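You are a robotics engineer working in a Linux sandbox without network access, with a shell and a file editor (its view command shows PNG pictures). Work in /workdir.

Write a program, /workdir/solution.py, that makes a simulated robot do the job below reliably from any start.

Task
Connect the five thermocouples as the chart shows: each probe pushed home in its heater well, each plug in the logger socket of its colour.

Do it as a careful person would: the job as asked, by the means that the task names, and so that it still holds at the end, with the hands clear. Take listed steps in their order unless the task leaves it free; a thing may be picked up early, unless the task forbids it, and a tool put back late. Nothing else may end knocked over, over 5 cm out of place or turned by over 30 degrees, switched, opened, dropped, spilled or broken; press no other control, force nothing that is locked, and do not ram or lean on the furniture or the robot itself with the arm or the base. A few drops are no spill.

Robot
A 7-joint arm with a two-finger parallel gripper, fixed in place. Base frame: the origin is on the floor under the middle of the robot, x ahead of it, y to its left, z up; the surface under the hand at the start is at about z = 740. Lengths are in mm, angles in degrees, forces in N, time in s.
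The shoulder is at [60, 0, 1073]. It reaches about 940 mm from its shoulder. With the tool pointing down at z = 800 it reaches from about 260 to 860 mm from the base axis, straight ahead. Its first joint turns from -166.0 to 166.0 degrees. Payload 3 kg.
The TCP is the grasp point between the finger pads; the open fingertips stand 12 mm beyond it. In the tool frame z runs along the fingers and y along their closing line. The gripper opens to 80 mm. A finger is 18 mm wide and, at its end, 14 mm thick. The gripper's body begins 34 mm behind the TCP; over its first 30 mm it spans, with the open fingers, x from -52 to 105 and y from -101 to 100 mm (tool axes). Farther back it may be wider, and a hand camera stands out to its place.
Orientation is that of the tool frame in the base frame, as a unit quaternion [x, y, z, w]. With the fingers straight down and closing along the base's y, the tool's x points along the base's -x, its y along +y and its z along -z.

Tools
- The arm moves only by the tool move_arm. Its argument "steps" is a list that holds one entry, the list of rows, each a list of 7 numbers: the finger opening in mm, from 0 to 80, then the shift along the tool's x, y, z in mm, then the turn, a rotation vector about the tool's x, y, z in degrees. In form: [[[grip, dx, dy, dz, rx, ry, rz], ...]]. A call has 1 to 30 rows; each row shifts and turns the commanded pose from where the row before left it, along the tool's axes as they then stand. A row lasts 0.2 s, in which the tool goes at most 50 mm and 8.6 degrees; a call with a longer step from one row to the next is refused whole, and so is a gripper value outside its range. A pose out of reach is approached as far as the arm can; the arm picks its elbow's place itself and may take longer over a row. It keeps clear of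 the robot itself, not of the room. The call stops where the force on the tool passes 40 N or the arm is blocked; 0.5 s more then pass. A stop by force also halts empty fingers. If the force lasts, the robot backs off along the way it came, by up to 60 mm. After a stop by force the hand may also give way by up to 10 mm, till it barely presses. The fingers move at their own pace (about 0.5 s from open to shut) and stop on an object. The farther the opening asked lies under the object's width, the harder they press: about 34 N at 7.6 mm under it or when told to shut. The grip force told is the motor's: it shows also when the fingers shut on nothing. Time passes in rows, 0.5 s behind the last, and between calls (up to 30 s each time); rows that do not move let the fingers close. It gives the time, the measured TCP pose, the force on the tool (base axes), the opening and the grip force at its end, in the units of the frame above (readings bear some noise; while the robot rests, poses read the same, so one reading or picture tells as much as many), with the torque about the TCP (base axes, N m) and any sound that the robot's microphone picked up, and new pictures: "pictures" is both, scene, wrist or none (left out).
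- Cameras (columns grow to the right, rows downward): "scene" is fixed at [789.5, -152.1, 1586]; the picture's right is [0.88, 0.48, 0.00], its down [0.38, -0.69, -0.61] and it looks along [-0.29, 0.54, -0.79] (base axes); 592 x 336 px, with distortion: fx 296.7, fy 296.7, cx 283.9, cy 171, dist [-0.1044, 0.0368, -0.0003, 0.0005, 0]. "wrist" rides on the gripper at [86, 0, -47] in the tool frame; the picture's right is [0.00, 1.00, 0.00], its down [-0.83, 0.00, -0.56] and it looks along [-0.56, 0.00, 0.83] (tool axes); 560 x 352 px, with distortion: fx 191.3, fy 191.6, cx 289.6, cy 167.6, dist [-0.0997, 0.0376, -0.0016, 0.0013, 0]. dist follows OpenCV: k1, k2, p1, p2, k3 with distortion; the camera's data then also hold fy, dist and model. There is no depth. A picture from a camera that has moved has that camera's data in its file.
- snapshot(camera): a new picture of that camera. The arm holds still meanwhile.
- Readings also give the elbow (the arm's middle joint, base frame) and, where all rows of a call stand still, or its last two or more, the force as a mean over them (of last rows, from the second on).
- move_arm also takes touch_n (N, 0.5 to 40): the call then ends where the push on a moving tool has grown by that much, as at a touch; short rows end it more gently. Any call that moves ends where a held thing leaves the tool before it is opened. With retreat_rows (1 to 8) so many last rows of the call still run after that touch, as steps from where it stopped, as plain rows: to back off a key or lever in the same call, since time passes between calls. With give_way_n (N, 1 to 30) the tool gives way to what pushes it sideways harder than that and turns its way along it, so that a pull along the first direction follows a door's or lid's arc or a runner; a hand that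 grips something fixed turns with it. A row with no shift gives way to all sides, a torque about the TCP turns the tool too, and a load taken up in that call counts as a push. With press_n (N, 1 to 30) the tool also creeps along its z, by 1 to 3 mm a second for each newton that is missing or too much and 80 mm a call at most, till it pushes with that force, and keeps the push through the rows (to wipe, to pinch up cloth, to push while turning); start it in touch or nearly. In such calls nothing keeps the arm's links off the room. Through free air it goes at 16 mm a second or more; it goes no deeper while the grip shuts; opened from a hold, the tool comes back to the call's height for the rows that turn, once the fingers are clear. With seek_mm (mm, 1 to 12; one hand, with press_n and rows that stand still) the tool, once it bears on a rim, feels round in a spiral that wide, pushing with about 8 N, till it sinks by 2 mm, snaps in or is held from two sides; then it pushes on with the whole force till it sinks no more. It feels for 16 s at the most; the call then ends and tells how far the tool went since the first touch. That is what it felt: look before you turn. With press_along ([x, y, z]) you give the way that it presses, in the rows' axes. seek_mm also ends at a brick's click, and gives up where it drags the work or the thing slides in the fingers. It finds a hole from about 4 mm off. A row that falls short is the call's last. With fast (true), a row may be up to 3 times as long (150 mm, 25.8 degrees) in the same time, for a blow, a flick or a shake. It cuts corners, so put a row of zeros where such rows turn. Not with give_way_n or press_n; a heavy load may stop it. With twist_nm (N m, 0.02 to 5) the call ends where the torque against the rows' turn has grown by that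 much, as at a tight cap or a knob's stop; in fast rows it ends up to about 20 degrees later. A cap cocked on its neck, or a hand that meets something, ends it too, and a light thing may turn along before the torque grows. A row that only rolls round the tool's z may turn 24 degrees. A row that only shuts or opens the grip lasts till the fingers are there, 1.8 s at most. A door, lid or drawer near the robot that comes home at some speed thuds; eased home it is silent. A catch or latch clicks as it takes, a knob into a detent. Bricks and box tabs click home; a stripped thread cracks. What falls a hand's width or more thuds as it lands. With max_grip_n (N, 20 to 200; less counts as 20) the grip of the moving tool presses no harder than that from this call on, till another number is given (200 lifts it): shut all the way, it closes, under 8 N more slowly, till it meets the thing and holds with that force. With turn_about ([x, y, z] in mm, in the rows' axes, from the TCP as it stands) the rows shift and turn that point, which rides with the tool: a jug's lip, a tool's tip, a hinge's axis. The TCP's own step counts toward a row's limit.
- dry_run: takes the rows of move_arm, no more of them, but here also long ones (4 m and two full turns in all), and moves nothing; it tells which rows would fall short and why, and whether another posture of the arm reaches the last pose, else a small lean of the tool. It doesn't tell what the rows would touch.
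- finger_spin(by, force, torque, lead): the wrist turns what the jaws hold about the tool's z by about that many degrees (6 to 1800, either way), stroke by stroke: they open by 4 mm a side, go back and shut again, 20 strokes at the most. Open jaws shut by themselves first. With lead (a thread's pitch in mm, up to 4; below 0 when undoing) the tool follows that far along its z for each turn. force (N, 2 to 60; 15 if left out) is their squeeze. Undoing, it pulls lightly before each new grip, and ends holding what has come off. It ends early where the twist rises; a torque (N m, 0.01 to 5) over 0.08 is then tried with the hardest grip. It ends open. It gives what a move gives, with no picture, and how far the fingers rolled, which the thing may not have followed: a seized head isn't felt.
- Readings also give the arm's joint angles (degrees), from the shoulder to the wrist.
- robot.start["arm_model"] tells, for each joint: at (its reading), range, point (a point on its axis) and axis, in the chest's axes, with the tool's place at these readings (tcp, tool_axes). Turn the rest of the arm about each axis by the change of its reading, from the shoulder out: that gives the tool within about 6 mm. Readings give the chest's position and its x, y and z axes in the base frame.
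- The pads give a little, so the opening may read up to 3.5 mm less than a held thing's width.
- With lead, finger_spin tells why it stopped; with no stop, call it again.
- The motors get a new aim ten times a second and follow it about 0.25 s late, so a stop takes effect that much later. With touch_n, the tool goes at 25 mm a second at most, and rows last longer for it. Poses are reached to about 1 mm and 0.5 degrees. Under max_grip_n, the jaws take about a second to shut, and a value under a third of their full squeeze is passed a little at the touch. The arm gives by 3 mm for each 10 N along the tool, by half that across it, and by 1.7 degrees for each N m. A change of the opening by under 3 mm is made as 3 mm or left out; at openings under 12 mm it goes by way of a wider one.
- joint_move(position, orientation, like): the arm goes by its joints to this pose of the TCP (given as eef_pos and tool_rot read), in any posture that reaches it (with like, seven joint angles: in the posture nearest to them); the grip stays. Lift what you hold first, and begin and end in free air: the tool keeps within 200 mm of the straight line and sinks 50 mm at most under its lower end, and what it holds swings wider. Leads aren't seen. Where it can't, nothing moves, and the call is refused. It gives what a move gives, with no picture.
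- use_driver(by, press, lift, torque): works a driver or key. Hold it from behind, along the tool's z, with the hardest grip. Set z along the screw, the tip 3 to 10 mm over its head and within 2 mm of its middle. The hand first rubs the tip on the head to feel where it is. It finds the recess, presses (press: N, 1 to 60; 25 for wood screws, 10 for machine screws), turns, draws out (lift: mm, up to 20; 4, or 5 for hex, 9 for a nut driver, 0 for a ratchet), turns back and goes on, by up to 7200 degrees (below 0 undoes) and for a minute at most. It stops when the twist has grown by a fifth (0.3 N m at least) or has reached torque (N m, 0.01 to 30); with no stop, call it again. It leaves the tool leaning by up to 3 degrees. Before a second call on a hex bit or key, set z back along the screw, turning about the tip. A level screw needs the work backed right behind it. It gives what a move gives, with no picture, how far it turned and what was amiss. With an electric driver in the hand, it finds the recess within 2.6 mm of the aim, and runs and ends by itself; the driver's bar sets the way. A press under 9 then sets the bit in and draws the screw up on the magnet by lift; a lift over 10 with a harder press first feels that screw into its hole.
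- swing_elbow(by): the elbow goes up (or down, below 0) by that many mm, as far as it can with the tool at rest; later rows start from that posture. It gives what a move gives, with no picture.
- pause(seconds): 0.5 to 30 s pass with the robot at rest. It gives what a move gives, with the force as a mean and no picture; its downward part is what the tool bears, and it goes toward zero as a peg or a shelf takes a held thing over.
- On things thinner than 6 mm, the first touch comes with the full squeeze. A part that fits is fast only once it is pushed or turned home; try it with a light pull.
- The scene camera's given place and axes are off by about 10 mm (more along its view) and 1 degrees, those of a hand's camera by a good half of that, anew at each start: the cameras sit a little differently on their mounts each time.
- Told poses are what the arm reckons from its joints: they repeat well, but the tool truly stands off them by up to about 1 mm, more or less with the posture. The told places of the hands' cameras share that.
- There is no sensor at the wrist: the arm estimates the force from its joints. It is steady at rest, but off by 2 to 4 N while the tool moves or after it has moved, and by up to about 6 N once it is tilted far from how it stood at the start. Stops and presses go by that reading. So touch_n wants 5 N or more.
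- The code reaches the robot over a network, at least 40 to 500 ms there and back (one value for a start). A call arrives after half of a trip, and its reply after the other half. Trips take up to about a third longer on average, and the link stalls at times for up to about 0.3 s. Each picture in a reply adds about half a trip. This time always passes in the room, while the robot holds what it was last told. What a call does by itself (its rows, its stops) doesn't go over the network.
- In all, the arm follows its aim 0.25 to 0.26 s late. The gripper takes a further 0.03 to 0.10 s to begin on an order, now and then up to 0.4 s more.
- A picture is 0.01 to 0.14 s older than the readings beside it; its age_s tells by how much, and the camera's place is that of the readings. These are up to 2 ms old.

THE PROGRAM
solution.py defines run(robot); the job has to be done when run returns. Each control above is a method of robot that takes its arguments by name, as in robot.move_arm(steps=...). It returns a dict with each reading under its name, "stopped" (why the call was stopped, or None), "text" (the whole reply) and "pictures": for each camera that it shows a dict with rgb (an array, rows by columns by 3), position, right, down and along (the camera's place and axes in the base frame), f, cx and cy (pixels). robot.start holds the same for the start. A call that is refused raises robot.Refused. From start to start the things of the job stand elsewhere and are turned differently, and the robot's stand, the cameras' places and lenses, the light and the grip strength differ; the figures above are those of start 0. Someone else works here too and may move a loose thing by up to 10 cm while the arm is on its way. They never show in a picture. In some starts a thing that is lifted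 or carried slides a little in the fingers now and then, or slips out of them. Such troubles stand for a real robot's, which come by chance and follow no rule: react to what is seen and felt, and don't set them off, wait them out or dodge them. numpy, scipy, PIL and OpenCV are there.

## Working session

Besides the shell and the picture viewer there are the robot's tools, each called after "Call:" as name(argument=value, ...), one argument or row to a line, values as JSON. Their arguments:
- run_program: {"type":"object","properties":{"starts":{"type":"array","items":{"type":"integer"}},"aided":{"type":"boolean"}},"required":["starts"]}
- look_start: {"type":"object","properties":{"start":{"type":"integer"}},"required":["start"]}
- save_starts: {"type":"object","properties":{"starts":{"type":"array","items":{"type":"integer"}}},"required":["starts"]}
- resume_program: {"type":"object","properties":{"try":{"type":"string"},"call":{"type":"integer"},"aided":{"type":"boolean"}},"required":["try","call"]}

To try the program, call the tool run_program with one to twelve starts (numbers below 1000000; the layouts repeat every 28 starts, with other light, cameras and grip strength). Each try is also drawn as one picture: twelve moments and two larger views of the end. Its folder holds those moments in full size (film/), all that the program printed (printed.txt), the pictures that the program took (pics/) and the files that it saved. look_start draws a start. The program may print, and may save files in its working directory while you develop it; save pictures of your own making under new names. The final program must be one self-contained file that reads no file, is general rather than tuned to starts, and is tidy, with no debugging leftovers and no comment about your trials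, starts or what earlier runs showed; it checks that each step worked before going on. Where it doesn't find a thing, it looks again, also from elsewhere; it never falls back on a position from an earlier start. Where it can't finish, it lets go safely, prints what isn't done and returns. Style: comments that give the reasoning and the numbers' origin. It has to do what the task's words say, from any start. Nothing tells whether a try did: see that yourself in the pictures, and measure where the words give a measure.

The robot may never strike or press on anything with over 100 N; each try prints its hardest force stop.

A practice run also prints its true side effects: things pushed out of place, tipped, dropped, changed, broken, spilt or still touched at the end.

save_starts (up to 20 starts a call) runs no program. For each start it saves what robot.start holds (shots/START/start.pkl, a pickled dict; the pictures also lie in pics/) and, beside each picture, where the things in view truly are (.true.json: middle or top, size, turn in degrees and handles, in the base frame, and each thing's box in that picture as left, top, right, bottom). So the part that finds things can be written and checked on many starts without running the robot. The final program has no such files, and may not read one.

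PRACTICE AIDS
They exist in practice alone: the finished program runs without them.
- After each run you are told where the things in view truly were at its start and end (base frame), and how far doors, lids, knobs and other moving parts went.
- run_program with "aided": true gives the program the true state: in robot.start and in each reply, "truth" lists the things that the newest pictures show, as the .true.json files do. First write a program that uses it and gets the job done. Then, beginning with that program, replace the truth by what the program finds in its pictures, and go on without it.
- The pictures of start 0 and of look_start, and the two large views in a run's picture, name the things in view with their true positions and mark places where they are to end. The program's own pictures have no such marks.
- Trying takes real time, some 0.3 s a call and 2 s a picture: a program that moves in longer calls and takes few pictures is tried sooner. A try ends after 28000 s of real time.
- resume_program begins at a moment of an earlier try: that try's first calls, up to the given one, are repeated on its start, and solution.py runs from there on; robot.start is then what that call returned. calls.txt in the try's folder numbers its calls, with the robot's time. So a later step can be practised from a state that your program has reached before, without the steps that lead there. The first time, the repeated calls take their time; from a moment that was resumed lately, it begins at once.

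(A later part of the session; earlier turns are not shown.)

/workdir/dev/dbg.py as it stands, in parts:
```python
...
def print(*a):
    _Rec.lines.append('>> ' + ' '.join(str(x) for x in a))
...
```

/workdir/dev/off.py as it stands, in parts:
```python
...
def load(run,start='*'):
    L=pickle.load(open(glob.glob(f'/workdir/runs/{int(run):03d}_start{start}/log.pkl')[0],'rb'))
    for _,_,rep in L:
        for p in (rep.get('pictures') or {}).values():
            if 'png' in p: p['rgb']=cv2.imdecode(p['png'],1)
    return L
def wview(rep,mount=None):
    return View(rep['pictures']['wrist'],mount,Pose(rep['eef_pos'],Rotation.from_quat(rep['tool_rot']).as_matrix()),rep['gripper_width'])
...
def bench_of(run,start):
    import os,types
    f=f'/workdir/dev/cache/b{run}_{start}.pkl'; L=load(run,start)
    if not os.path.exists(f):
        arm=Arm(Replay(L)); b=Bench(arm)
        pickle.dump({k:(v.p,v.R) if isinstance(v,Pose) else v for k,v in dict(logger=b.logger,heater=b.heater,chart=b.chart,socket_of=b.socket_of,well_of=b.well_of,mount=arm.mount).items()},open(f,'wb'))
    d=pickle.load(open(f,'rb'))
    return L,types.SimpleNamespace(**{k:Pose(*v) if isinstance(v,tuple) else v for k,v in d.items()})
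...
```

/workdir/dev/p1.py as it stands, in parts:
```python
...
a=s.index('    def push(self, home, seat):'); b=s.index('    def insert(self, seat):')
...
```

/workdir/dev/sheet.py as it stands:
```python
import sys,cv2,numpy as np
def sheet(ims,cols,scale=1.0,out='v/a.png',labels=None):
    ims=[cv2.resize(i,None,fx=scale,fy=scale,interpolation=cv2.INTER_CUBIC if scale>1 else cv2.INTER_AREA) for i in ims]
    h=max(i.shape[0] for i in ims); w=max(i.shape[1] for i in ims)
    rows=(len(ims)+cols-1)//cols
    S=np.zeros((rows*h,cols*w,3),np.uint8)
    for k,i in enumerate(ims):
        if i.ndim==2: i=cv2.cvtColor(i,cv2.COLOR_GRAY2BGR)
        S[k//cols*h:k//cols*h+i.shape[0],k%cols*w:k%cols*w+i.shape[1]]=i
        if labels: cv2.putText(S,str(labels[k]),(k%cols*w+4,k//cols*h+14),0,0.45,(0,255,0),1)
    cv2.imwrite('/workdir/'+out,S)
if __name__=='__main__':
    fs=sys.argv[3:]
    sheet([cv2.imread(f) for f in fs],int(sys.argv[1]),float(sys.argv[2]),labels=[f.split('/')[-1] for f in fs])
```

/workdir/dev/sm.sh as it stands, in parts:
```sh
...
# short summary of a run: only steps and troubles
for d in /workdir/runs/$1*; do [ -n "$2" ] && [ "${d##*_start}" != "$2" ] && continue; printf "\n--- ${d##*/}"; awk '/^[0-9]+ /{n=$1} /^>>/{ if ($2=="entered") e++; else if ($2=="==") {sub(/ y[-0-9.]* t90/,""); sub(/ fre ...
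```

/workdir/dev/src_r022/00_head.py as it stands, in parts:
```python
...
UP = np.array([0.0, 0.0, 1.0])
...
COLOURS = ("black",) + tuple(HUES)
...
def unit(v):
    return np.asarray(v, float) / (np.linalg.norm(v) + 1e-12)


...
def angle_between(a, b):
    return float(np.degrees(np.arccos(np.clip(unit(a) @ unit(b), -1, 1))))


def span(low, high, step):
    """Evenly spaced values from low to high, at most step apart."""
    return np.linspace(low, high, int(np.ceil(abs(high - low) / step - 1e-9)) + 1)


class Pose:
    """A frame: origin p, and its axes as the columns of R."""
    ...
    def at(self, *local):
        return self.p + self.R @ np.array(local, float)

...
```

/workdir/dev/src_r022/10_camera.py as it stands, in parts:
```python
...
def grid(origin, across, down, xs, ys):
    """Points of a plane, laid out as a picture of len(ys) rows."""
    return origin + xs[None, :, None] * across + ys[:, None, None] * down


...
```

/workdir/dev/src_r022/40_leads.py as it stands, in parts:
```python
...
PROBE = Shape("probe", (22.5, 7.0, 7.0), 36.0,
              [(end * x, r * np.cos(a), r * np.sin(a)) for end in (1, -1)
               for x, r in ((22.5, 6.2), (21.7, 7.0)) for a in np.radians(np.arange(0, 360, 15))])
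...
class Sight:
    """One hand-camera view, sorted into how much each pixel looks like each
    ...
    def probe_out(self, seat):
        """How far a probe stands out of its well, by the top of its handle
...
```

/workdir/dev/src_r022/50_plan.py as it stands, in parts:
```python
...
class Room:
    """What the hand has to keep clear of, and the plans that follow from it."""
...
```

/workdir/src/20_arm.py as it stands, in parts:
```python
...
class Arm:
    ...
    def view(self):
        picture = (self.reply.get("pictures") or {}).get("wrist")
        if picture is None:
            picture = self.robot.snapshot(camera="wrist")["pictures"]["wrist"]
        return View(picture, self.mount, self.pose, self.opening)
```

Call:
run_program(
  starts=[26,27,12,0,1,2,3,8],
  aided=true,
)

```text
start 26: the program ran to its end; ended at 947 s after 330 calls; force stops 0; side effects: none; picture: runs/027_start26/film.png
truly, at the start (base frame, mm): yellow thermocouple lead middle [506.0, 84.0, 742.0]; thermocouple plug middle [621.0, 156.0, 746.0], turned -67.0 degrees; thermocouple probe middle [643.0, 118.0, 747.0], turned -67.0 degrees; black thermocouple lead middle [185.0, 448.0, 742.0]; thermocouple plug middle [297.0, 526.0, 746.0], turned -46.0 degrees; thermocouple probe middle [270.0, 561.0, 747.0], turned -46.0 degrees; blue thermocouple lead middle [-29.0, 598.0, 742.0]; thermocouple plug middle [103.0, 632.0, 746.0], turned -67.0 degrees; thermocouple probe middle [91.0, 674.0, 747.0], turned -67.0 degrees; purple thermocouple lead middle [490.0, 226.0, 742.0]; thermocouple plug middle [594.0, 313.0, 746.0], turned -59.0 degrees; thermocouple probe middle [621.0, 278.0, 747.0], turned -59.0 degrees; orange thermocouple lead middle [155.0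, 617.0, 742.0]; thermocouple plug middle [275.0, 678.0, 746.0], turned -58.0 degrees; thermocouple probe middle [256.0, 718.0, 747.0], turned -58.0 degrees
truly, at the end (base frame, mm): yellow thermocouple lead middle [427.0, 385.0, 814.0]; thermocouple plug middle [326.0, 430.0, 776.0], turned -45.0 degrees; thermocouple probe middle [527.0, 439.0, 837.0], turned 134.0 degrees; black thermocouple lead middle [356.0, 495.0, 797.0]; thermocouple plug middle [359.0, 397.0, 776.0], turned -45.0 degrees; thermocouple probe middle [438.0, 528.0, 837.0], turned 136.0 degrees; blue thermocouple lead middle [445.0, 403.0, 825.0]; thermocouple plug middle [392.0, 364.0, 776.0], turned -45.0 degrees; thermocouple probe middle [557.0, 409.0, 837.0], turned 133.0 degrees; purple thermocouple lead middle [447.0, 384.0, 830.0]; thermocouple plug middle [425.0, 330.0, 776.0], turned -45.0 degrees; thermocouple probe middle [467.0, 499.0, 837.0], turned 134.0 degrees; orange thermocouple lead middle [427.0, 385.0, 820.0]; thermocouple plug middle [459.0, 297.0, 776.0], turned -45.0 degrees; thermocouple probe middle [497.0, 469.0, 837.0], turned 139.0 degrees
>> All five thermocouples are connected. real 1424

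start 27: the program ran to its end; ended at 1812 s after 628 calls; force stops 0; side effects: none; picture: runs/027_start27/film.png
truly, at the start (base frame, mm): yellow thermocouple lead middle [838.0, 90.0, 742.0]; thermocouple plug middle [841.0, 226.0, 746.0], turned -10.0 degrees; thermocouple probe middle [885.0, 223.0, 747.0], turned -10.0 degrees; black thermocouple lead middle [352.0, 542.0, 742.0]; thermocouple plug middle [483.0, 580.0, 746.0], turned -65.0 degrees; thermocouple probe middle [469.0, 622.0, 747.0], turned -65.0 degrees; blue thermocouple lead middle [190.0, 641.0, 742.0]; thermocouple plug middle [318.0, 688.0, 746.0], turned -61.0 degrees; thermocouple probe middle [301.0, 729.0, 747.0], turned -61.0 degrees; purple thermocouple lead middle [749.0, 184.0, 742.0]; thermocouple plug middle [779.0, 317.0, 746.0], turned -22.0 degrees; thermocouple probe middle [822.0, 305.0, 747.0], turned -22.0 degrees; orange thermocouple lead middle [393.0, 667.0, 742.0]; thermocouple plug middle [525.0, 701.0, 746.0], turned -67.0 degrees; thermocouple probe middle [512.0, 743.0, 747.0], turned -67.0 degrees
truly, at the end (base frame, mm): yellow thermocouple lead middle [611.0, 412.0, 821.0]; thermocouple plug middle [502.0, 465.0, 776.0], turned -45.0 degrees; thermocouple probe middle [703.0, 474.0, 853.0], turned 96.0 degrees; black thermocouple lead middle [522.0, 521.0, 809.0]; thermocouple plug middle [536.0, 432.0, 776.0], turned -45.0 degrees; thermocouple probe middle [614.0, 565.0, 858.0], turned 149.0 degrees; blue thermocouple lead middle [619.0, 424.0, 832.0]; thermocouple plug middle [569.0, 399.0, 776.0], turned -45.0 degrees; thermocouple probe middle [733.0, 445.0, 837.0], turned 134.0 degrees; purple thermocouple lead middle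 [647.0, 398.0, 824.0]; thermocouple plug middle [602.0, 366.0, 776.0], turned -45.0 degrees; thermocouple probe middle [644.0, 534.0, 839.0], turned 39.0 degrees; orange thermocouple lead middle [597.0, 432.0, 819.0]; thermocouple plug middle [635.0, 333.0, 776.0], turned -45.0 degrees; thermocouple probe middle [675.0, 504.0, 857.0], turned -174.0 degrees
>> Not home: yellow probe, orange probe, purple probe real 2619

start 12: the program ran to its end; ended at 938 s after 338 calls; force stops 0; side effects: none; picture: runs/027_start12/film.png
truly, at the start (base frame, mm): yellow thermocouple lead middle [782.0, 29.0, 742.0]; thermocouple plug middle [790.0, 165.0, 746.0], turned -12.0 degrees; thermocouple probe middle [834.0, 161.0, 747.0], turned -12.0 degrees; black thermocouple lead middle [334.0, 420.0, 742.0]; thermocouple plug middle [435.0, 512.0, 746.0], turned -38.0 degrees; thermocouple probe middle [406.0, 542.0, 747.0], turned -42.0 degrees; blue thermocouple lead middle [233.0, 538.0, 742.0]; thermocouple plug middle [287.0, 663.0, 746.0], turned -14.0 degrees; thermocouple probe middle [246.0, 678.0, 747.0], turned -14.0 degrees; purple thermocouple lead middle [756.0, 190.0, 742.0]; thermocouple plug middle [794.0, 321.0, 746.0], turned -25.0 degrees; thermocouple probe middle [836.0, 307.0, 747.0], turned -25.0 degrees; orange thermocouple lead middle [365.0, 554.0, 742.0]; thermocouple plug middle [487.0, 617.0, 746.0], turned -54.0 degrees; thermocouple probe middle [465.0, 655.0, 747.0], turned -54.0 degrees
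truly, at the end (base frame, mm): yellow thermocouple lead middle [568.0, 377.0, 813.0]; thermocouple plug middle [467.0, 430.0, 776.0], turned -45.0 degrees; thermocouple probe middle [668.0, 439.0, 837.0], turned 134.0 degrees; black thermocouple lead middle [496.0, 496.0, 797.0]; thermocouple plug middle [500.0, 397.0, 776.0], turned -45.0 degrees; thermocouple probe middle [579.0, 529.0, 837.0], turned 134.0 degrees; blue thermocouple lead middle [590.0, 395.0, 829.0]; thermocouple plug middle [533.0, 364.0, 776.0], turned -45.0 degrees; thermocouple probe middle [698.0, 410.0, 837.0], turned 137.0 degrees; purple thermocouple lead middle [598.0, 380.0, 828.0]; thermocouple plug middle [567.0, 331.0, 776.0], turned -45.0 degrees; thermocouple probe middle [609.0, 499.0, 837.0], turned 135.0 degrees; orange thermocouple lead middle [566.0, 376.0, 819.0]; thermocouple plug middle [600.0, 298.0, 776.0], turned -45.0 degrees; thermocouple probe middle [638.0, 469.0, 852.0], turned 5.0 degrees
>> All five thermocouples are connected. real 1469

start 0: the program ran to its end; ended at 886 s after 328 calls; force stops 0; side effects: none; picture: runs/027_start0/film.png
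truly, at the start (base frame, mm): yellow thermocouple lead middle [704.0, 56.0, 742.0]; thermocouple plug middle [730.0, 189.0, 746.0], turned -20.0 degrees; thermocouple probe middle [773.0, 179.0, 747.0], turned -20.0 degrees; black thermocouple lead middle [280.0, 407.0, 742.0]; thermocouple plug middle [349.0, 525.0, 746.0], turned -21.0 degrees; thermocouple probe middle [310.0, 546.0, 747.0], turned -21.0 degrees; blue thermocouple lead middle [120.0, 615.0, 742.0]; thermocouple plug middle [231.0, 693.0, 746.0], turned -46.0 degrees; thermocouple probe middle [204.0, 728.0, 747.0], turned -46.0 degrees; purple thermocouple lead middle [586.0, 265.0, 742.0]; thermocouple plug middle [706.0, 335.0, 746.0], turned -83.0 degrees; thermocouple probe middle [716.0, 292.0, 747.0], turned -83.0 degrees; orange thermocouple lead middle [155.0, 481.0, 742.0]; thermocouple plug middle [254.0, 575.0, 746.0], turned -37.0 degrees; thermocouple probe middle [222.0, 605.0, 747.0], turned -37.0 degrees
truly, at the end (base frame, mm): yellow thermocouple lead middle [497.0, 384.0, 815.0]; thermocouple plug middle [396.0, 430.0, 776.0], turned -45.0 degrees; thermocouple probe middle [597.0, 439.0, 837.0], turned 137.0 degrees; black thermocouple lead middle [426.0, 495.0, 797.0]; thermocouple plug middle [429.0, 397.0, 776.0], turned -45.0 degrees; thermocouple probe middle [508.0, 529.0, 837.0], turned 136.0 degrees; blue thermocouple lead middle [514.0, 404.0, 826.0]; thermocouple plug middle [462.0, 364.0, 776.0], turned -45.0 degrees; thermocouple probe middle [627.0, 410.0, 837.0], turned 138.0 degrees; purple thermocouple lead middle [523.0, 377.0, 823.0]; thermocouple plug middle [496.0, 331.0, 776.0], turned -45.0 degrees; thermocouple probe middle [538.0, 499.0, 837.0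], turned 136.0 degrees; orange thermocouple lead middle [499.0, 381.0, 818.0]; thermocouple plug middle [529.0, 298.0, 776.0], turned -45.0 degrees; thermocouple probe middle [568.0, 469.0, 837.0], turned 132.0 degrees
>> All five thermocouples are connected. real 1481

start 1: the program ran to its end; ended at 1071 s after 386 calls; force stops 0; side effects: none; picture: runs/027_start1/film.png
truly, at the start (base frame, mm): yellow thermocouple lead middle [569.0, 83.0, 742.0]; thermocouple plug middle [610.0, 213.0, 746.0], turned -27.0 degrees; thermocouple probe middle [652.0, 198.0, 747.0], turned -27.0 degrees; black thermocouple lead middle [151.0, 481.0, 741.0]; thermocouple plug middle [271.0, 547.0, 746.0], turned -52.0 degrees; thermocouple probe middle [247.0, 585.0, 747.0], turned -52.0 degrees; blue thermocouple lead middle [99.0, 676.0, 742.0]; thermocouple plug middle [200.0, 766.0, 746.0], turned -39.0 degrees; thermocouple probe middle [169.0, 798.0, 747.0], turned -39.0 degrees; purple thermocouple lead middle [533.0, 274.0, 742.0]; thermocouple plug middle [623.0, 376.0, 746.0], turned -50.0 degrees; thermocouple probe middle [655.0, 345.0, 747.0], turned -50.0 degrees; orange thermocouple lead middle [246.0, 667.0, 742.0]; thermocouple plug middle [339.0, 769.0, 746.0], turned -29.0 degrees; thermocouple probe middle [303.0, 795.0, 747.0], turned -29.0 degrees
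truly, at the end (base frame, mm): yellow thermocouple lead middle [427.0, 446.0, 812.0]; thermocouple plug middle [326.0, 501.0, 776.0], turned -45.0 degrees; thermocouple probe middle [527.0, 510.0, 837.0], turned 135.0 degrees; black thermocouple lead middle [341.0, 548.0, 812.0]; thermocouple plug middle [359.0, 468.0, 776.0], turned -45.0 degrees; thermocouple probe middle [438.0, 599.0, 851.0], turned -128.0 degrees; blue thermocouple lead middle [427.0, 489.0, 822.0]; thermocouple plug middle [392.0, 435.0, 776.0], turned -45.0 degrees; thermocouple probe middle [556.0, 480.0, 837.0], turned 140.0 degrees; purple thermocouple lead middle [453.0, 451.0, 822.0]; thermocouple plug middle [425.0, 401.0, 776.0], turned -45.0 degrees; thermocouple probe middle [467.0, 569.0, 837.0], turned 135.0 degrees; orange thermocouple lead middle [439.0, 472.0, 825.0]; thermocouple plug middle [458.0, 368.0, 776.0], turned -46.0 degrees; thermocouple probe middle [497.0, 540.0, 851.0], turned 135.0 degrees
>> All five thermocouples are connected. real 1806

start 2: the program ran to its end; ended at 1044 s after 341 calls; force stops 0; side effects: none; picture: runs/027_start2/film.png
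truly, at the start (base frame, mm): yellow thermocouple lead middle [776.0, 121.0, 742.0]; thermocouple plug middle [821.0, 250.0, 746.0], turned -29.0 degrees; thermocouple probe middle [862.0, 233.0, 747.0], turned -29.0 degrees; black thermocouple lead middle [350.0, 470.0, 742.0]; thermocouple plug middle [462.0, 549.0, 746.0], turned -46.0 degrees; thermocouple probe middle [434.0, 584.0, 747.0], turned -46.0 degrees; blue thermocouple lead middle [139.0, 640.0, 742.0]; thermocouple plug middle [271.0, 675.0, 746.0], turned -66.0 degrees; thermocouple probe middle [258.0, 717.0, 747.0], turned -66.0 degrees; purple thermocouple lead middle [681.0, 254.0, 742.0]; thermocouple plug middle [782.0, 345.0, 746.0], turned -57.0 degrees; thermocouple probe middle [810.0, 311.0, 747.0], turned -57.0 degrees; orange thermocouple lead middle [286.0, 629.0, 742.0]; thermocouple plug middle [420.0, 649.0, 746.0], turned -75.0 degrees; thermocouple probe middle [414.0, 693.0, 747.0], turned -75.0 degrees
truly, at the end (base frame, mm): yellow thermocouple lead middle [568.0, 384.0, 815.0]; thermocouple plug middle [467.0, 430.0, 776.0], turned -45.0 degrees; thermocouple probe middle [668.0, 439.0, 837.0], turned 133.0 degrees; black thermocouple lead middle [484.0, 494.0, 805.0]; thermocouple plug middle [500.0, 397.0, 776.0], turned -45.0 degrees; thermocouple probe middle [579.0, 529.0, 837.0], turned 162.0 degrees; blue thermocouple lead middle [587.0, 404.0, 827.0]; thermocouple plug middle [533.0, 364.0, 776.0], turned -45.0 degrees; thermocouple probe middle [698.0, 410.0, 837.0], turned 126.0 degrees; purple thermocouple lead middle [619.0, 362.0, 832.0]; thermocouple plug middle [567.0, 331.0, 776.0], turned -45.0 degrees; thermocouple probe middle [609.0, 499.0,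 837.0], turned 104.0 degrees; orange thermocouple lead middle [569.0, 384.0, 821.0]; thermocouple plug middle [600.0, 297.0, 776.0], turned -45.0 degrees; thermocouple probe middle [638.0, 469.0, 837.0], turned 136.0 degrees
>> All five thermocouples are connected. real 1504

start 3: the program ran to its end; ended at 1169 s after 372 calls; force stops 1, the hardest at 41 N; side effects: none; picture: runs/027_start3/film.png
truly, at the start (base frame, mm): yellow thermocouple lead middle [821.0, 126.0, 742.0]; thermocouple plug middle [870.0, 254.0, 746.0], turned -30.0 degrees; thermocouple probe middle [910.0, 236.0, 747.0], turned -30.0 degrees; black thermocouple lead middle [352.0, 429.0, 742.0]; thermocouple plug middle [454.0, 520.0, 746.0], turned -39.0 degrees; thermocouple probe middle [423.0, 552.0, 747.0], turned -39.0 degrees; blue thermocouple lead middle [394.0, 699.0, 742.0]; thermocouple plug middle [529.0, 719.0, 746.0], turned -72.0 degrees; thermocouple probe middle [521.0, 762.0, 747.0], turned -72.0 degrees; purple thermocouple lead middle [634.0, 228.0, 742.0]; thermocouple plug middle [745.0, 308.0, 746.0], turned -64.0 degrees; thermocouple probe middle [769.0, 270.0, 747.0], turned -64.0 degrees; orange thermocouple lead middle [204.0, 548.0, 740.0]; thermocouple plug middle [335.0, 587.0, 746.0], turned -64.0 degrees; thermocouple probe middle [320.0, 629.0, 747.0], turned -64.0 degrees
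truly, at the end (base frame, mm): yellow thermocouple lead middle [603.0, 416.0, 817.0]; thermocouple plug middle [503.0, 465.0, 776.0], turned -45.0 degrees; thermocouple probe middle [704.0, 474.0, 837.0], turned 132.0 degrees; black thermocouple lead middle [524.0, 530.0, 801.0]; thermocouple plug middle [535.0, 432.0, 776.0], turned -45.0 degrees; thermocouple probe middle [615.0, 564.0, 837.0], turned 166.0 degrees; blue thermocouple lead middle [654.0, 379.0, 821.0]; thermocouple plug middle [569.0, 399.0, 776.0], turned -45.0 degrees; thermocouple probe middle [733.0, 445.0, 837.0], turned 139.0 degrees; purple thermocouple lead middle [573.0, 460.0, 824.0]; thermocouple plug middle [602.0, 366.0, 776.0], turned -45.0 degrees; thermocouple probe middle [644.0, 534.0, 837.0], turned 136.0 degrees; orange thermocouple lead middle [606.0, 416.0, 826.0]; thermocouple plug middle [635.0, 333.0, 776.0], turned -45.0 degrees; thermocouple probe middle [674.0, 504.0, 837.0], turned 153.0 degrees
>> All five thermocouples are connected. real 1641

start 8: the program ran to its end; ended at 1470 s after 538 calls; force stops 0; side effects: none; picture: runs/027_start8/film.png
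truly, at the start (base frame, mm): yellow thermocouple lead middle [579.0, 107.0, 742.0]; thermocouple plug middle [600.0, 242.0, 746.0], turned -18.0 degrees; thermocouple probe middle [643.0, 233.0, 747.0], turned -18.0 degrees; black thermocouple lead middle [152.0, 487.0, 742.0]; thermocouple plug middle [262.0, 573.0, 746.0], turned -56.0 degrees; thermocouple probe middle [228.0, 599.0, 747.0], turned -44.0 degrees; blue thermocouple lead middle [283.0, 725.0, 747.0]; thermocouple plug middle [391.0, 787.0, 746.0], turned -10.0 degrees; thermocouple probe middle [349.0, 799.0, 747.0], turned -10.0 degrees; purple thermocouple lead middle [586.0, 294.0, 742.0]; thermocouple plug middle [662.0, 405.0, 746.0], turned -39.0 degrees; thermocouple probe middle [699.0, 381.0, 747.0], turned -39.0 degrees; orange thermocouple lead middle [149.0, 608.0, 742.0]; thermocouple plug middle [246.0, 703.0, 746.0], turned -38.0 degrees; thermocouple probe middle [214.0, 734.0, 747.0], turned -36.0 degrees
truly, at the end (base frame, mm): yellow thermocouple lead middle [429.0, 456.0, 814.0]; thermocouple plug middle [325.0, 501.0, 776.0], turned -45.0 degrees; thermocouple probe middle [527.0, 510.0, 837.0], turned 137.0 degrees; black thermocouple lead middle [356.0, 566.0, 798.0]; thermocouple plug middle [358.0, 468.0, 776.0], turned -45.0 degrees; thermocouple probe middle [438.0, 599.0, 837.0], turned 140.0 degrees; blue thermocouple lead middle [455.0, 479.0, 827.0]; thermocouple plug middle [392.0, 435.0, 776.0], turned -45.0 degrees; thermocouple probe middle [556.0, 480.0, 837.0], turned 47.0 degrees; purple thermocouple lead middle [455.0, 449.0, 821.0]; thermocouple plug middle [425.0, 401.0, 776.0], turned -45.0 degrees; thermocouple probe middle [467.0, 570.0, 837.0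], turned 135.0 degrees; orange thermocouple lead middle [426.0, 458.0, 817.0]; thermocouple plug middle [458.0, 368.0, 776.0], turned -45.0 degrees; thermocouple probe middle [497.0, 540.0, 837.0], turned 160.0 degrees
>> All five thermocouples are connected. real 2339
```

```bash
cd /workdir/dev; for s in 12 1 27; do echo "--- $s"; awk '/^[0-9]+ /{n=$1} /^>> ==.*probe/{p=1} p && /^>>/ && $2!="held" && $2!="hover" && $2!="shift" && !($2=="inspect" && $4=="plug") && $2!="well" && $2!="entered"{ if ($2=="==") printf "\n%d %s:", n, $3; else printf " | %d %s", n, substr($0,4,60)}' ../runs/027_start$s/trace.txt | sed 's/  */ /g; s/ y[-0-9.]* t[0-9]*//g'; echo; done; grep -n "def probe_out" -A32 ../src/40_leads.py
```

```text
--- 12

182 yellow: | 195 pushed 1.0 [ 0.1 -0.5 2.5] snap | 195 pressed 855.7 [ 2.1 1.4 -0.1] snap | 197 out 0.2 T[0 0 1]
204 blue: | 217 pushed -0.6 [ 2.7 -0.9 3.7] snap | 217 pressed 854.3 [ 3.2 2. -2.7] snap | 219 out 0.2 T[ 0 -1 1]
224 orange:
244 orange: | 258 pushed 0.1 [ 0.3 -0. 2.8] snap | 258 pressed 854.4 [ 2. 2. -0.3] snap | 260 out 0.0 T[ 0 -1 0] | 267 pressed 877.4 [ 2.5 1.2 -6. ] snap | 270 out 8.2 T[-7 -1 0] | 275 pressed 878.3 [ 2.5 -1.2 -1.1] snap | 278 out None T[-15 0 1] | 279 out -2.2 T[-15 0 1]
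286 purple: | 300 pushed 0.8 [ 0.6 -0.6 2.7] snap | 300 pressed 856.0 [ 2.3 1.5 -0.6] snap | 302 out 0.0 T[ 0 -1 1]
307 black: | 321 pushed -0.3 [ 0.8 -0.4 2. ] snap | 321 pressed 854.5 [ 1.7 1.1 -0.8] snap | 323 out 0.0 T[ 0 -1 1] | 328 inspect yellow probe [0.75, 0.5] | 328 inspect blue probe [1.0, 1.25] | 328 inspect orange probe [9.0, 8.0] | 328 inspect purple probe [2.75, 1.5] | 328 inspect black probe [2.0, 2.5] | 329 out 1.2 T[-15 -1 0] | 330 out -0.2 T[ 0 -1 1] | 331 All five thermocouples are connected.
--- 1

145 yellow: | 158 pushed 0.3 [-1.1 -2.7 0.7] snap | 158 pressed 854.3 [ 2.4 -1.4 1.1] snap | 160 out 0.0 T[0 0 1]
165 blue: | 179 pushed 0.1 [-1. -1.8 2.2] snap | 179 pressed 856.3 [2.8 0.3 1. ] snap | 181 out 0.2 T[0 0 0]
188 orange:
206 orange: | 214 orange probe: the hand was stopped in row 4: the held thing 
219 purple: | 233 pushed 0.6 [ 1.8 -1.9 1.8] snap | 233 pressed 855.0 [ 2.6 -0.1 -1.8] snap | 235 out -0.2 T[ 0 -1 1]
242 black:
260 black: | 277 pushed 2.6 [-2.7 -4. 0.7] snap | 277 pressed 857.1 [ 3.3 -2.3 2.7] snap | 279 out 3.0 T[-3 0 1] | 284 pressed 879.1 [ 5.5 -1.5 -1.2] snap | 287 out -0.5 T[-14 0 0]
296 orange: | 347 pushed 2.8 [-1.7 -3.3 -2.8] | 347 pressed 857.9 [ 0.4 -4.3 1.7] | 349 out 3.8 T[-3 0 1] | 352 orange probe: the fingers did not get all the way down | 359 inspect yellow probe [None, None] | 359 inspect blue probe [1.0, 1.0] | 359 inspect purple probe [1.5, 1.0] | 359 inspect black probe [-2.25, -0.75] | 359 inspect orange probe [4.25, 5.25] | 360 out -1.2 T[0 0 1] | 361 out 3.2 T[-3 0 1] | 366 pressed 877.5 [ 4.3 0.3 -1.1] | 369 out 9.0 T[-8 0 0] | 374 pressed 877.3 [ 0.7 -0.7 -1.1] | 377 out -0.5 T[-14 0 1] | 378 All five thermocouples are connected.
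--- 27

199 yellow: | 212 pushed -2.2 [-7.7 -0.8 -2.1] snap | 212 pressed 852.9 [-0.9 -2.1 7.7] snap | 214 out 0.0 T[0 0 0]
221 blue: | 234 pushed -2.1 [-7.9 -0.6 -3.3] snap | 234 pressed 852.8 [-1.9 -2.8 7.9] snap | 236 out 0.5 T[ 0 1 -1] | 243 pressed 877.0 [-1.2 -4.5 -2. ] snap | 246 out 4.5 T[-4 0 -1] | 253 pressed 875.4 [-2.1 2.2 -4.7] snap | 256 out 9.0 T[-10 0 -2] | 263 pressed 877.9 [-1.8 1.3 2.1] snap | 266 out 1.0 T[-16 0 -1]
271 orange:
289 orange: | 303 pushed -2.8 [-6.4 -0.8 -3.5] snap | 303 pressed 851.8 [-1.9 -3.1 6.4] snap | 305 out None T[ 0 0 -1] | 306 out -0.8 T[ 0 0 -1] | 313 pressed 874.2 [-4.7 0.7 2.1] snap | 316 out 2.2 T[-2 0 -1] | 321 pressed 877.4 [-7.9 -0.5 -1. ] snap | 324 out 9.0 T[-9 0 -1] | 329 pressed 878.0 [ 2.8 -2.7 2.7] snap | 332 out -0.5 T[-16 0 -1]
337 purple: | 350 pushed -1.8 [-7. -2.5 0.8] snap | 350 pressed 853.1 [ 2.3 -1.2 7. ] snap | 352 out 0.2 T[ 0 0 -1]
357 black: | 370 pushed 0.7 [-7.2 -2.1 0.1] | 370 pressed 855.6 [ 1.6 -1.4 7.2] | 372 out 3.2 T[-3 0 0] | 377 pressed 881.9 [-2.9 0.4 0.6] | 380 out 4.0 T[-17 0 0] | 383 black probe: the fingers did not get all the way down | 390 inspect yellow probe [6.25, 7.25] | 390 inspect blue probe [0.75, 0.75] | 390 inspect orange probe [None, 2.0] | 390 inspect purple probe [1.25, 0.5] | 390 inspect black probe [9.0, 3.25] | 391 out 5.8 T[-13 0 -2] | 398 pressed 878.6 [-3.3 -2.7 2. ] | 401 out 4.0 T[-20 0 0] | 402 out 7.0 T[-16 1 0] | 409 pressed 877.4 [-6.7 -0.7 2.5] | 412 out None T[-20 0 -1] | 413 out None T[-20 0 -1] | 414 out None T[-20 0 -1] | 414 orange probe: it is not in its seat | 417 out 3.8 T[-16 0 0] | 424 pressed 878.9 [ 0.6 -2.7 1.6] | 427 out -2.2 T[-22 1 -1] | 432 orange probe: the fingers did not get all the way down | 449 orange probe: it is nowhere to be seen | 466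 orange probe: it is nowhere to be seen | 475 pressed 875.4 [ 1. -4.8 -1.2] | 478 out 2.2 T[-2 0 -1] | 483 orange probe: the fingers did not get all the way down | 500 orange probe: it is nowhere to be seen | 517 orange probe: it is nowhere to be seen | 524 inspect yellow probe [9.0, 8.5] | 524 inspect blue probe [0.75, 1.5] | 524 inspect purple probe [-2.25, 0.75] | 524 inspect black probe [-2.25, -2.0] | 525 out 9.0 T[-16 0 -2] | 526 out 2.5 T[-2 0 -1] | 532 purple probe: the fingers did not get all the way down | 551 orange probe: it is nowhere to be seen | 568 orange probe: it is nowhere to be seen | 585 orange probe: it is nowhere to be seen | 602 orange probe: it is nowhere to be seen | 609 inspect yellow probe [9.0, 8.5] | 609 inspect blue probe [-0.75, 1.25] | 609 inspect purple probe [5.25, 1.5] | 609 inspect black probe [-2.25, -0.5] | 610 out 9.0 T[-16 0 -2] | 611 out 2.2 T[-2 0 -1] | 612 Not home: yellow probe, orange probe, purple probe
151:    def probe_out(self, seat):
152-        """How far a probe stands out of its well, by the top of its handle
153-        seen from the side; None if it is not there. Its colour is sampled on
154-        the spot, as it may be in the hand's shadow."""
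155-        pose, (length, radius, _) = seat.pose, PROBE.half
156-        xs, ys = span(-13, 13, 0.25), span(-length - 12, 12, 0.25)
157-        rgb = self.view.at(grid(pose.p, unit(np.cross(pose.x, pose.p - self.view.pose.p)), pose.x, xs, ys), self.rgb)
158-        own = np.median(rgb[abs(ys) < 12][:, abs(xs) < 4], (0, 1))
159-        unlike = np.clip(np.linalg.norm(np.log((rgb + 0.17) / (own + 0.17)), axis=-1), 0, 1)
160-        x, y = np.meshgrid(span(-10, 10, 0.25), span(-4, 12, 0.25))
161-        body = (abs(x) < radius) & (y > 0) | (abs(x) < RELIEF_RADIUS) & (seat.colour == "black")
162-        score, (row, _) = best_match(unlike[ys < -7], cv2.GaussianBlur(np.float32(~body), (0, 0), 2))
163-        # The rounded edge makes the top look a millimetre lower than it is.
164-        return float(y.mean() - ys[row] - length + 1) if score > 0.6 and own.min() < 0.55 else None
165-
166-
167-def fit_part(sights, guess, slack, reaches):
168-    """Moves a part till its outline lies on the edges seen. slack is how far
169-    the guess may be off along and about its own axes."""
170-    slack = np.array(slack, float)
171-    part, v = Part(guess.colour, guess.shape, guess.pose), np.zeros(6)
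172-
173-    def moved(v):
174-        return guess.pose @ Pose(v[:3], turn(v[3:]))
175-
176-    for reach in reaches:
177-        found = [(sight.view, *sight.edges(part, reach)) for sight in sights]
178-
179-        def misfit(v):
180-            pose = moved(v)
181-            return np.concatenate([((view.pixels(pose.to_world(points)) - edge) * normals).sum(1)
182-                                   for view, points, edge, normals, _ in found])
183-
```

```bash
cd /workdir/dev; grep -n "PROBE = \|RELIEF" ../src/40_leads.py | head -5; grep -n "def seat" -A14 ../src/50_plan.py; grep -n "def best_match" -A12 ../src/*.py | cut -d- -f3-; cat > t34.py <<'EOF'
from off import *
import re
# collects every picture in which a probe's standing out was measured, with the truth
data=[]
for d in sorted(glob.glob('/workdir/runs/0*_start*')):
    run,st=int(d.split('/')[-1][:3]),int(d.split('start')[1])
    if run not in (18,19,20,21,22,27): continue
    try: L,b=bench_of(run,st)
    except Exception as e: print(d,'skip',str(e)[:50]); continue
    room=Room(b); n=0; last=None
    def add(i,kind,cols):
        rep=L[i][2]
        if 'wrist' not in (rep.get('pictures') or {}): return
        for c in cols:
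            seat=room.seat(c,PROBE)
            T=[t for t in rep.get('truth') or [] if 'probe' in t['name'] and np.linalg.norm((t['centre']-seat.pose.p)[:2])<6]
            if T: data.append(dict(id=f'{run}:{st}:{i}',kind=kind,c=c,true=T[0]['centre'][2]-837,key=(run,st,i)))
        reps[(run,st,i)]={**{k:rep[k] for k in('eef_pos','tool_rot','gripper_width')},'pictures':{'wrist':{k:v for k,v in rep['pictures']['wrist'].items() if k!='rgb'}}}
    reps=globals().setdefault('reps',{})
    for l in open(d+'/trace.txt'):
        if l[0].isdigit(): n=int(l.split()[0])
        elif l.startswith('>> out'):
            p=np.array(L[n][2].get('eef_pos',[0,0,0]))
            if p[2]>875:
                c=min(COLOURS,key=lambda c:abs((room.seat(c,PROBE).pose.p-p)@b.heater.y)) if p[2]<912 else last
                last=c; add(n,'near',[c])
        elif l.startswith('>> inspect') and (run,st,n) not in reps:
            add(n,'far',COLOURS); add(n-1,'far',COLOURS)
pickle.dump((data,reps),open('cache/outs.pkl','wb')); print(len(data))
EOF
timeout 560 python3 t34.py
```

```text
12:RELIEF, RELIEF_RADIUS, PIN_RADIUS = 8.0, 3.5, 2.0
18:PROBE = Shape("probe", (22.5, 7.0, 7.0), 36.0,
57:        return self.pose.at(-self.shape.half[0] - RELIEF, 0, 0)
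63:        return Box(self.pose, -self.shape.half - [RELIEF + cable, 0, 0], self.shape.half)
161:        body = (abs(x) < radius) & (y > 0) | (abs(x) < RELIEF_RADIUS) & (seat.colour == "black")
115:    def seat(self, colour, shape):
116-        """The part as it sits when it is home."""
117-        if shape is PLUG:
118-            logger, middle = self.bench.logger, SOCKET_HOLES[self.bench.socket_of[colour]].mean(0)
119-            pose = Pose(logger.to_world(middle) - logger.x * shape.half[0], logger.R)
120-        else:
121-            heater, well = self.bench.heater, WELLS[self.bench.well_of[colour]]
122-            pose = Pose(heater.to_world(well) + UP * shape.half[0], heater.R @ turn([0, 90, 0]))
123-        return Part(colour, shape, pose)
124-
125-    def note_seated(self, seat):
126-        self.seated[seat.key] = seat
127-        self.loose.pop(seat.key, None)
128-
129-    def solids(self, but=None):
../src/10_camera.py:82:def best_match(image, template):
    """Normalised correlation: best score and where the template's middle lies."""
    scores = cv2.matchTemplate(np.float32(image), np.float32(template), cv2.TM_CCOEFF_NORMED)
    _, score, _, (column, row) = cv2.minMaxLoc(np.nan_to_num(scores))
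    return score, (row + template.shape[0] // 2, column + template.shape[1] // 2)


def find_hole(view, guess, across, down, radius, reach):
    """Middle of a dark round hole near guess on a plane, or None."""
    step = 0.25
    xs = span(-reach - radius - 2, reach + radius + 2, step)
    x, y = np.meshgrid(xs, xs)
    bright = view.at(grid(guess, across, down, xs, xs)).max(-1)Traceback (most recent call last):
  File "/workdir/dev/t34.py", line 26, in <module>
    last=c; add(n,'near',[c])
            ~~~^^^^^^^^^^^^^^
  File "/workdir/dev/t34.py", line 15, in add
    seat=room.seat(c,PROBE)
  File "/workdir/src/50_plan.py", line 121, in seat
    heater, well = self.bench.heater, WELLS[self.bench.well_of[colour]]
                                            ~~~~~~~~~~~~~~~~~~^^^^^^^^
KeyError: None
```

```bash
cd /workdir/dev; sed -i "s/last=c; add(n,'near',\[c\])/last=c; add(n,'near',[c] if c else [])/" t34.py; timeout 560 python3 t34.py; cat > t35.py <<'EOF'
from off import *
import types
data,reps=pickle.load(open('cache/outs.pkl','rb'))
B={}; S={}
def ctx(d):
    run,st,i=d['key']
    if (run,st) not in B:
        x=pickle.load(open(f'cache/b{run}_{st}.pkl','rb')); b=types.SimpleNamespace(**{k:Pose(*v) if isinstance(v,tuple) else v for k,v in x.items()}); B[run,st]=(b,Room(b))
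    b,room=B[run,st]
    if d['key'] not in S:
        S.clear(); rep=reps[d['key']]; p=dict(rep['pictures']['wrist']); p['rgb']=cv2.imdecode(p['png'],1)
        S[d['key']]=Sight(wview({**rep,'pictures':{'wrist':p}},b.mount),b)
    return S[d['key']],room.seat(d['c'],PROBE)
if __name__=='__main__':
    for d in data:
        s,seat=ctx(d); d['out']=s.probe_out(seat)
    pickle.dump(data,open('cache/outs_res.pkl','wb'))
    for kind in('near','far'):
        for name,lo,hi in(('home',-2,1),('pinched',2,4),('out',5,50)):
            D=[d for d in data if d['kind']==kind and lo<=d['true']<=hi]
            e=np.array([d['out']-d['true'] for d in D if d['out'] is not None])
            print(kind,name,len(D),'None',len(D)-len(e),'med %.1f mad %.1f'%(np.median(e),np.median(abs(e-np.median(e)))),'says home',sum(d['out'] is not None and d['out']<2 for d in D))
            bad=[d for d in D if (d['out'] is not None and d['out']<2)!=(name=='home')]
            if kind=='near' or name!='home': print('   ',' '.join('%s/%s/%d/%s'%(d['id'],d['c'][:3],d['true'],d['out']) for d in bad[:24]))
EOF
timeout 500 python3 t35.py
```

```text
913Traceback (most recent call last):
  File "/workdir/dev/t35.py", line 16, in <module>
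    s,seat=ctx(d); d['out']=s.probe_out(seat)
           ~~~^^^
  File "/workdir/dev/t35.py", line 12, in ctx
    S[d['key']]=Sight(wview({**rep,'pictures':{'wrist':p}},b.mount),b)
                ~~~~~^^^^^^^^^^^^^^^^^^^^^^^^^^^^^^^^^^^^^^^^^^^^^^^^^
  File "/workdir/src/40_leads.py", line 96, in __init__
    rgb = view.rgb / bench.grey
                     ^^^^^^^^^^
AttributeError: 'types.SimpleNamespace' object has no attribute 'grey'
```

```bash
cd /workdir/dev; sed -n 50,70p off.py; grep -n "grey" ../src/30_bench.py; sed -n 88,112p ../src/40_leads.py
```

```text
def state(run,start,call,n=3):
    """bench, scene, room and arm stop as they were at the survey that ended with this call"""
    import re
    L,b=bench_of(run,start)
    idx=[i for i in range(call+1) if (L[i][2].get('pictures') or {}).get('wrist') and not (i+1<=call and L[i+1][0]=='joint_move')][-n:]
    sc=Scene([Sight(wview(L[i][2],b.mount),b) for i in idx],b); room=Room(b); k=None; c=0
    for l in open(glob.glob(f'/workdir/runs/{int(run):03d}_start{start}/trace.txt')[0]):
        if l[0].isdigit(): c=int(l.split()[0])
        if c>call: break
        if l.startswith('>> =='): w=l.split(); k=(w[2],PLUG if w[3]=='plug' else PROBE)
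        if l.startswith('>> pushed') and 'snap' in l: room.seated[k]=room.seat(*k)
    for key in itertools.product(COLOURS,(PLUG,PROBE)):
        if key not in room.seated:
            p=sc.find(*key)
            if p: room.loose[key]=p
    P=pose_of(L[idx[-1]][2])
    return L,b,sc,room,(P,winding(P)),room.loose.get(k)
19:    grey, green = rgb.mean(-1), rgb[..., 1] - rgb[..., [0, 2]].mean(-1)
35:        shade = mean(grey, lid)
37:        cues = [(mean(grey, display) - np.max([mean(grey, side) for side in sides], 0)) / 0.6,
39:                (mean(grey, front) - shade) / 0.35]
40:        uneven = np.sqrt(np.clip(mean(grey * grey, lid) - shade ** 2, 0, None))
79:    grey = view.at(top).mean(-1)
81:    ring = cv2.erode(grey, np.uint8((r > 7.5) & (r < 11)))
82:    spots = np.clip(1 - grey / (ring + 1), 0, 0.4) * (grey > 0)
        ground = bench.logger.to_local(
            eye + rays * ((eye[2] - TABLE_Z) / np.maximum(-rays[..., 2:], 1e-3)))
        near = (ground[..., 0] < 380) & (np.abs(ground[..., 1]) < 640)
        table = near & (ground[..., 0] > TABLE_EDGE) & ~hand & ~np.any(list(on.values()), 0)

        # The grey top gives the white balance and, smoothed, the local light.
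        if table.mean() > 0.08:
            bench.grey = np.median(view.rgb[table], 0)
        rgb = view.rgb / bench.grey
        hue, chroma = hue_and_chroma(rgb)
        grey, strength = rgb.mean(-1), chroma / (rgb.max(-1) + 0.15)
        bare = np.float32(table & (strength < 0.1) & (grey > 0.6))
        light = ((cv2.GaussianBlur(grey * bare, (0, 0), 14) + 1e-3)
                 / (cv2.GaussianBlur(bare, (0, 0), 14) + 1e-3))
        self.rgb = rgb
        # Black has a third of the top's brightness; shadows keep over three quarters.
        self.looks = {name: np.clip((strength - 0.07) / (SATURATIONS[name] - 0.07), 0, 1)
                      * np.clip((HUE_RANGES[name] - np.abs(wrap(hue - middle))) / 4 + 0.5, 0, 1)
                      for name, middle in HUES.items()}
        self.looks["black"] = (np.clip((0.82 - grey / light) / 0.38, 0, 1)
                               * np.clip((0.3 - strength) / 0.12, 0, 1))
        for name, image in self.looks.items():
            y = (2 - bench.socket_of[name]) * SOCKET_PITCH
            patch = Box(bench.logger, (0, y - 18, SOCKET_HEIGHT - 11), (0, y + 18, SOCKET_HEIGHT + 11))
            hidden = ~table if name == "black" else (on["chart"] & ~on["heater"]) | shows(patch, 1.5)
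```

```bash
cd /workdir/dev; cat > t36.py <<'EOF'
from t35 import *
# crops of every sample, for quick trials
out=[]
for d in sorted(data,key=lambda d:(d['key'][:2],d['kind'],d['key'])):
    try: s,seat=ctx(d)
    except AttributeError:
        B[d['key'][:2]][0].grey=np.array([150.,150,150]); s,seat=ctx(d)
    pose=seat.pose; xs,ys=span(-13,13,0.25),span(-70,40,0.25)
    d['rgb']=np.float16(s.view.at(grid(pose.p,unit(np.cross(pose.x,pose.p-s.view.pose.p)),pose.x,xs,ys),s.rgb))
    d['elev']=90-angle_between(s.view.pose.p-pose.p,UP)
    out.append(d)
pickle.dump(out,open('cache/crops.pkl','wb'))
print({k:np.percentile([d['elev'] for d in out if d['kind']==k],[5,50,95]) for k in('near','far')})
D=[d for d in out if d['kind']=='near' and d['true']>=5][:24]+[d for d in out if d['kind']=='near' and d['true']<5][::12][:24]+[d for d in out if d['kind']=='far' and d['true']>=5][:12]+[d for d in out if d['kind']=='far' and d['true']<5][::41][:12]
T=[]
for d in D:
    im=bgr(np.nan_to_num(np.float32(d['rgb']))*150); im=cv2.resize(im,None,fx=.7,fy=.7); cv2.putText(im,'%d'%d['true'],(2,14),0,.5,(0,0,255),1); T.append(im)
T+=[T[0]*0]*(-len(T)%24)
cv2.imwrite('../v/a.png',np.vstack([np.hstack(T[i:i+24]) for i in range(0,len(T),24)]))
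EOF
rm -f ../v/a.png; timeout 550 python3 t36.py
```

```text
{'near': array([2.98602019, 6.44154618, 9.36754046]), 'far': array([38.03704005, 46.70528814, 49.74342411])}
```

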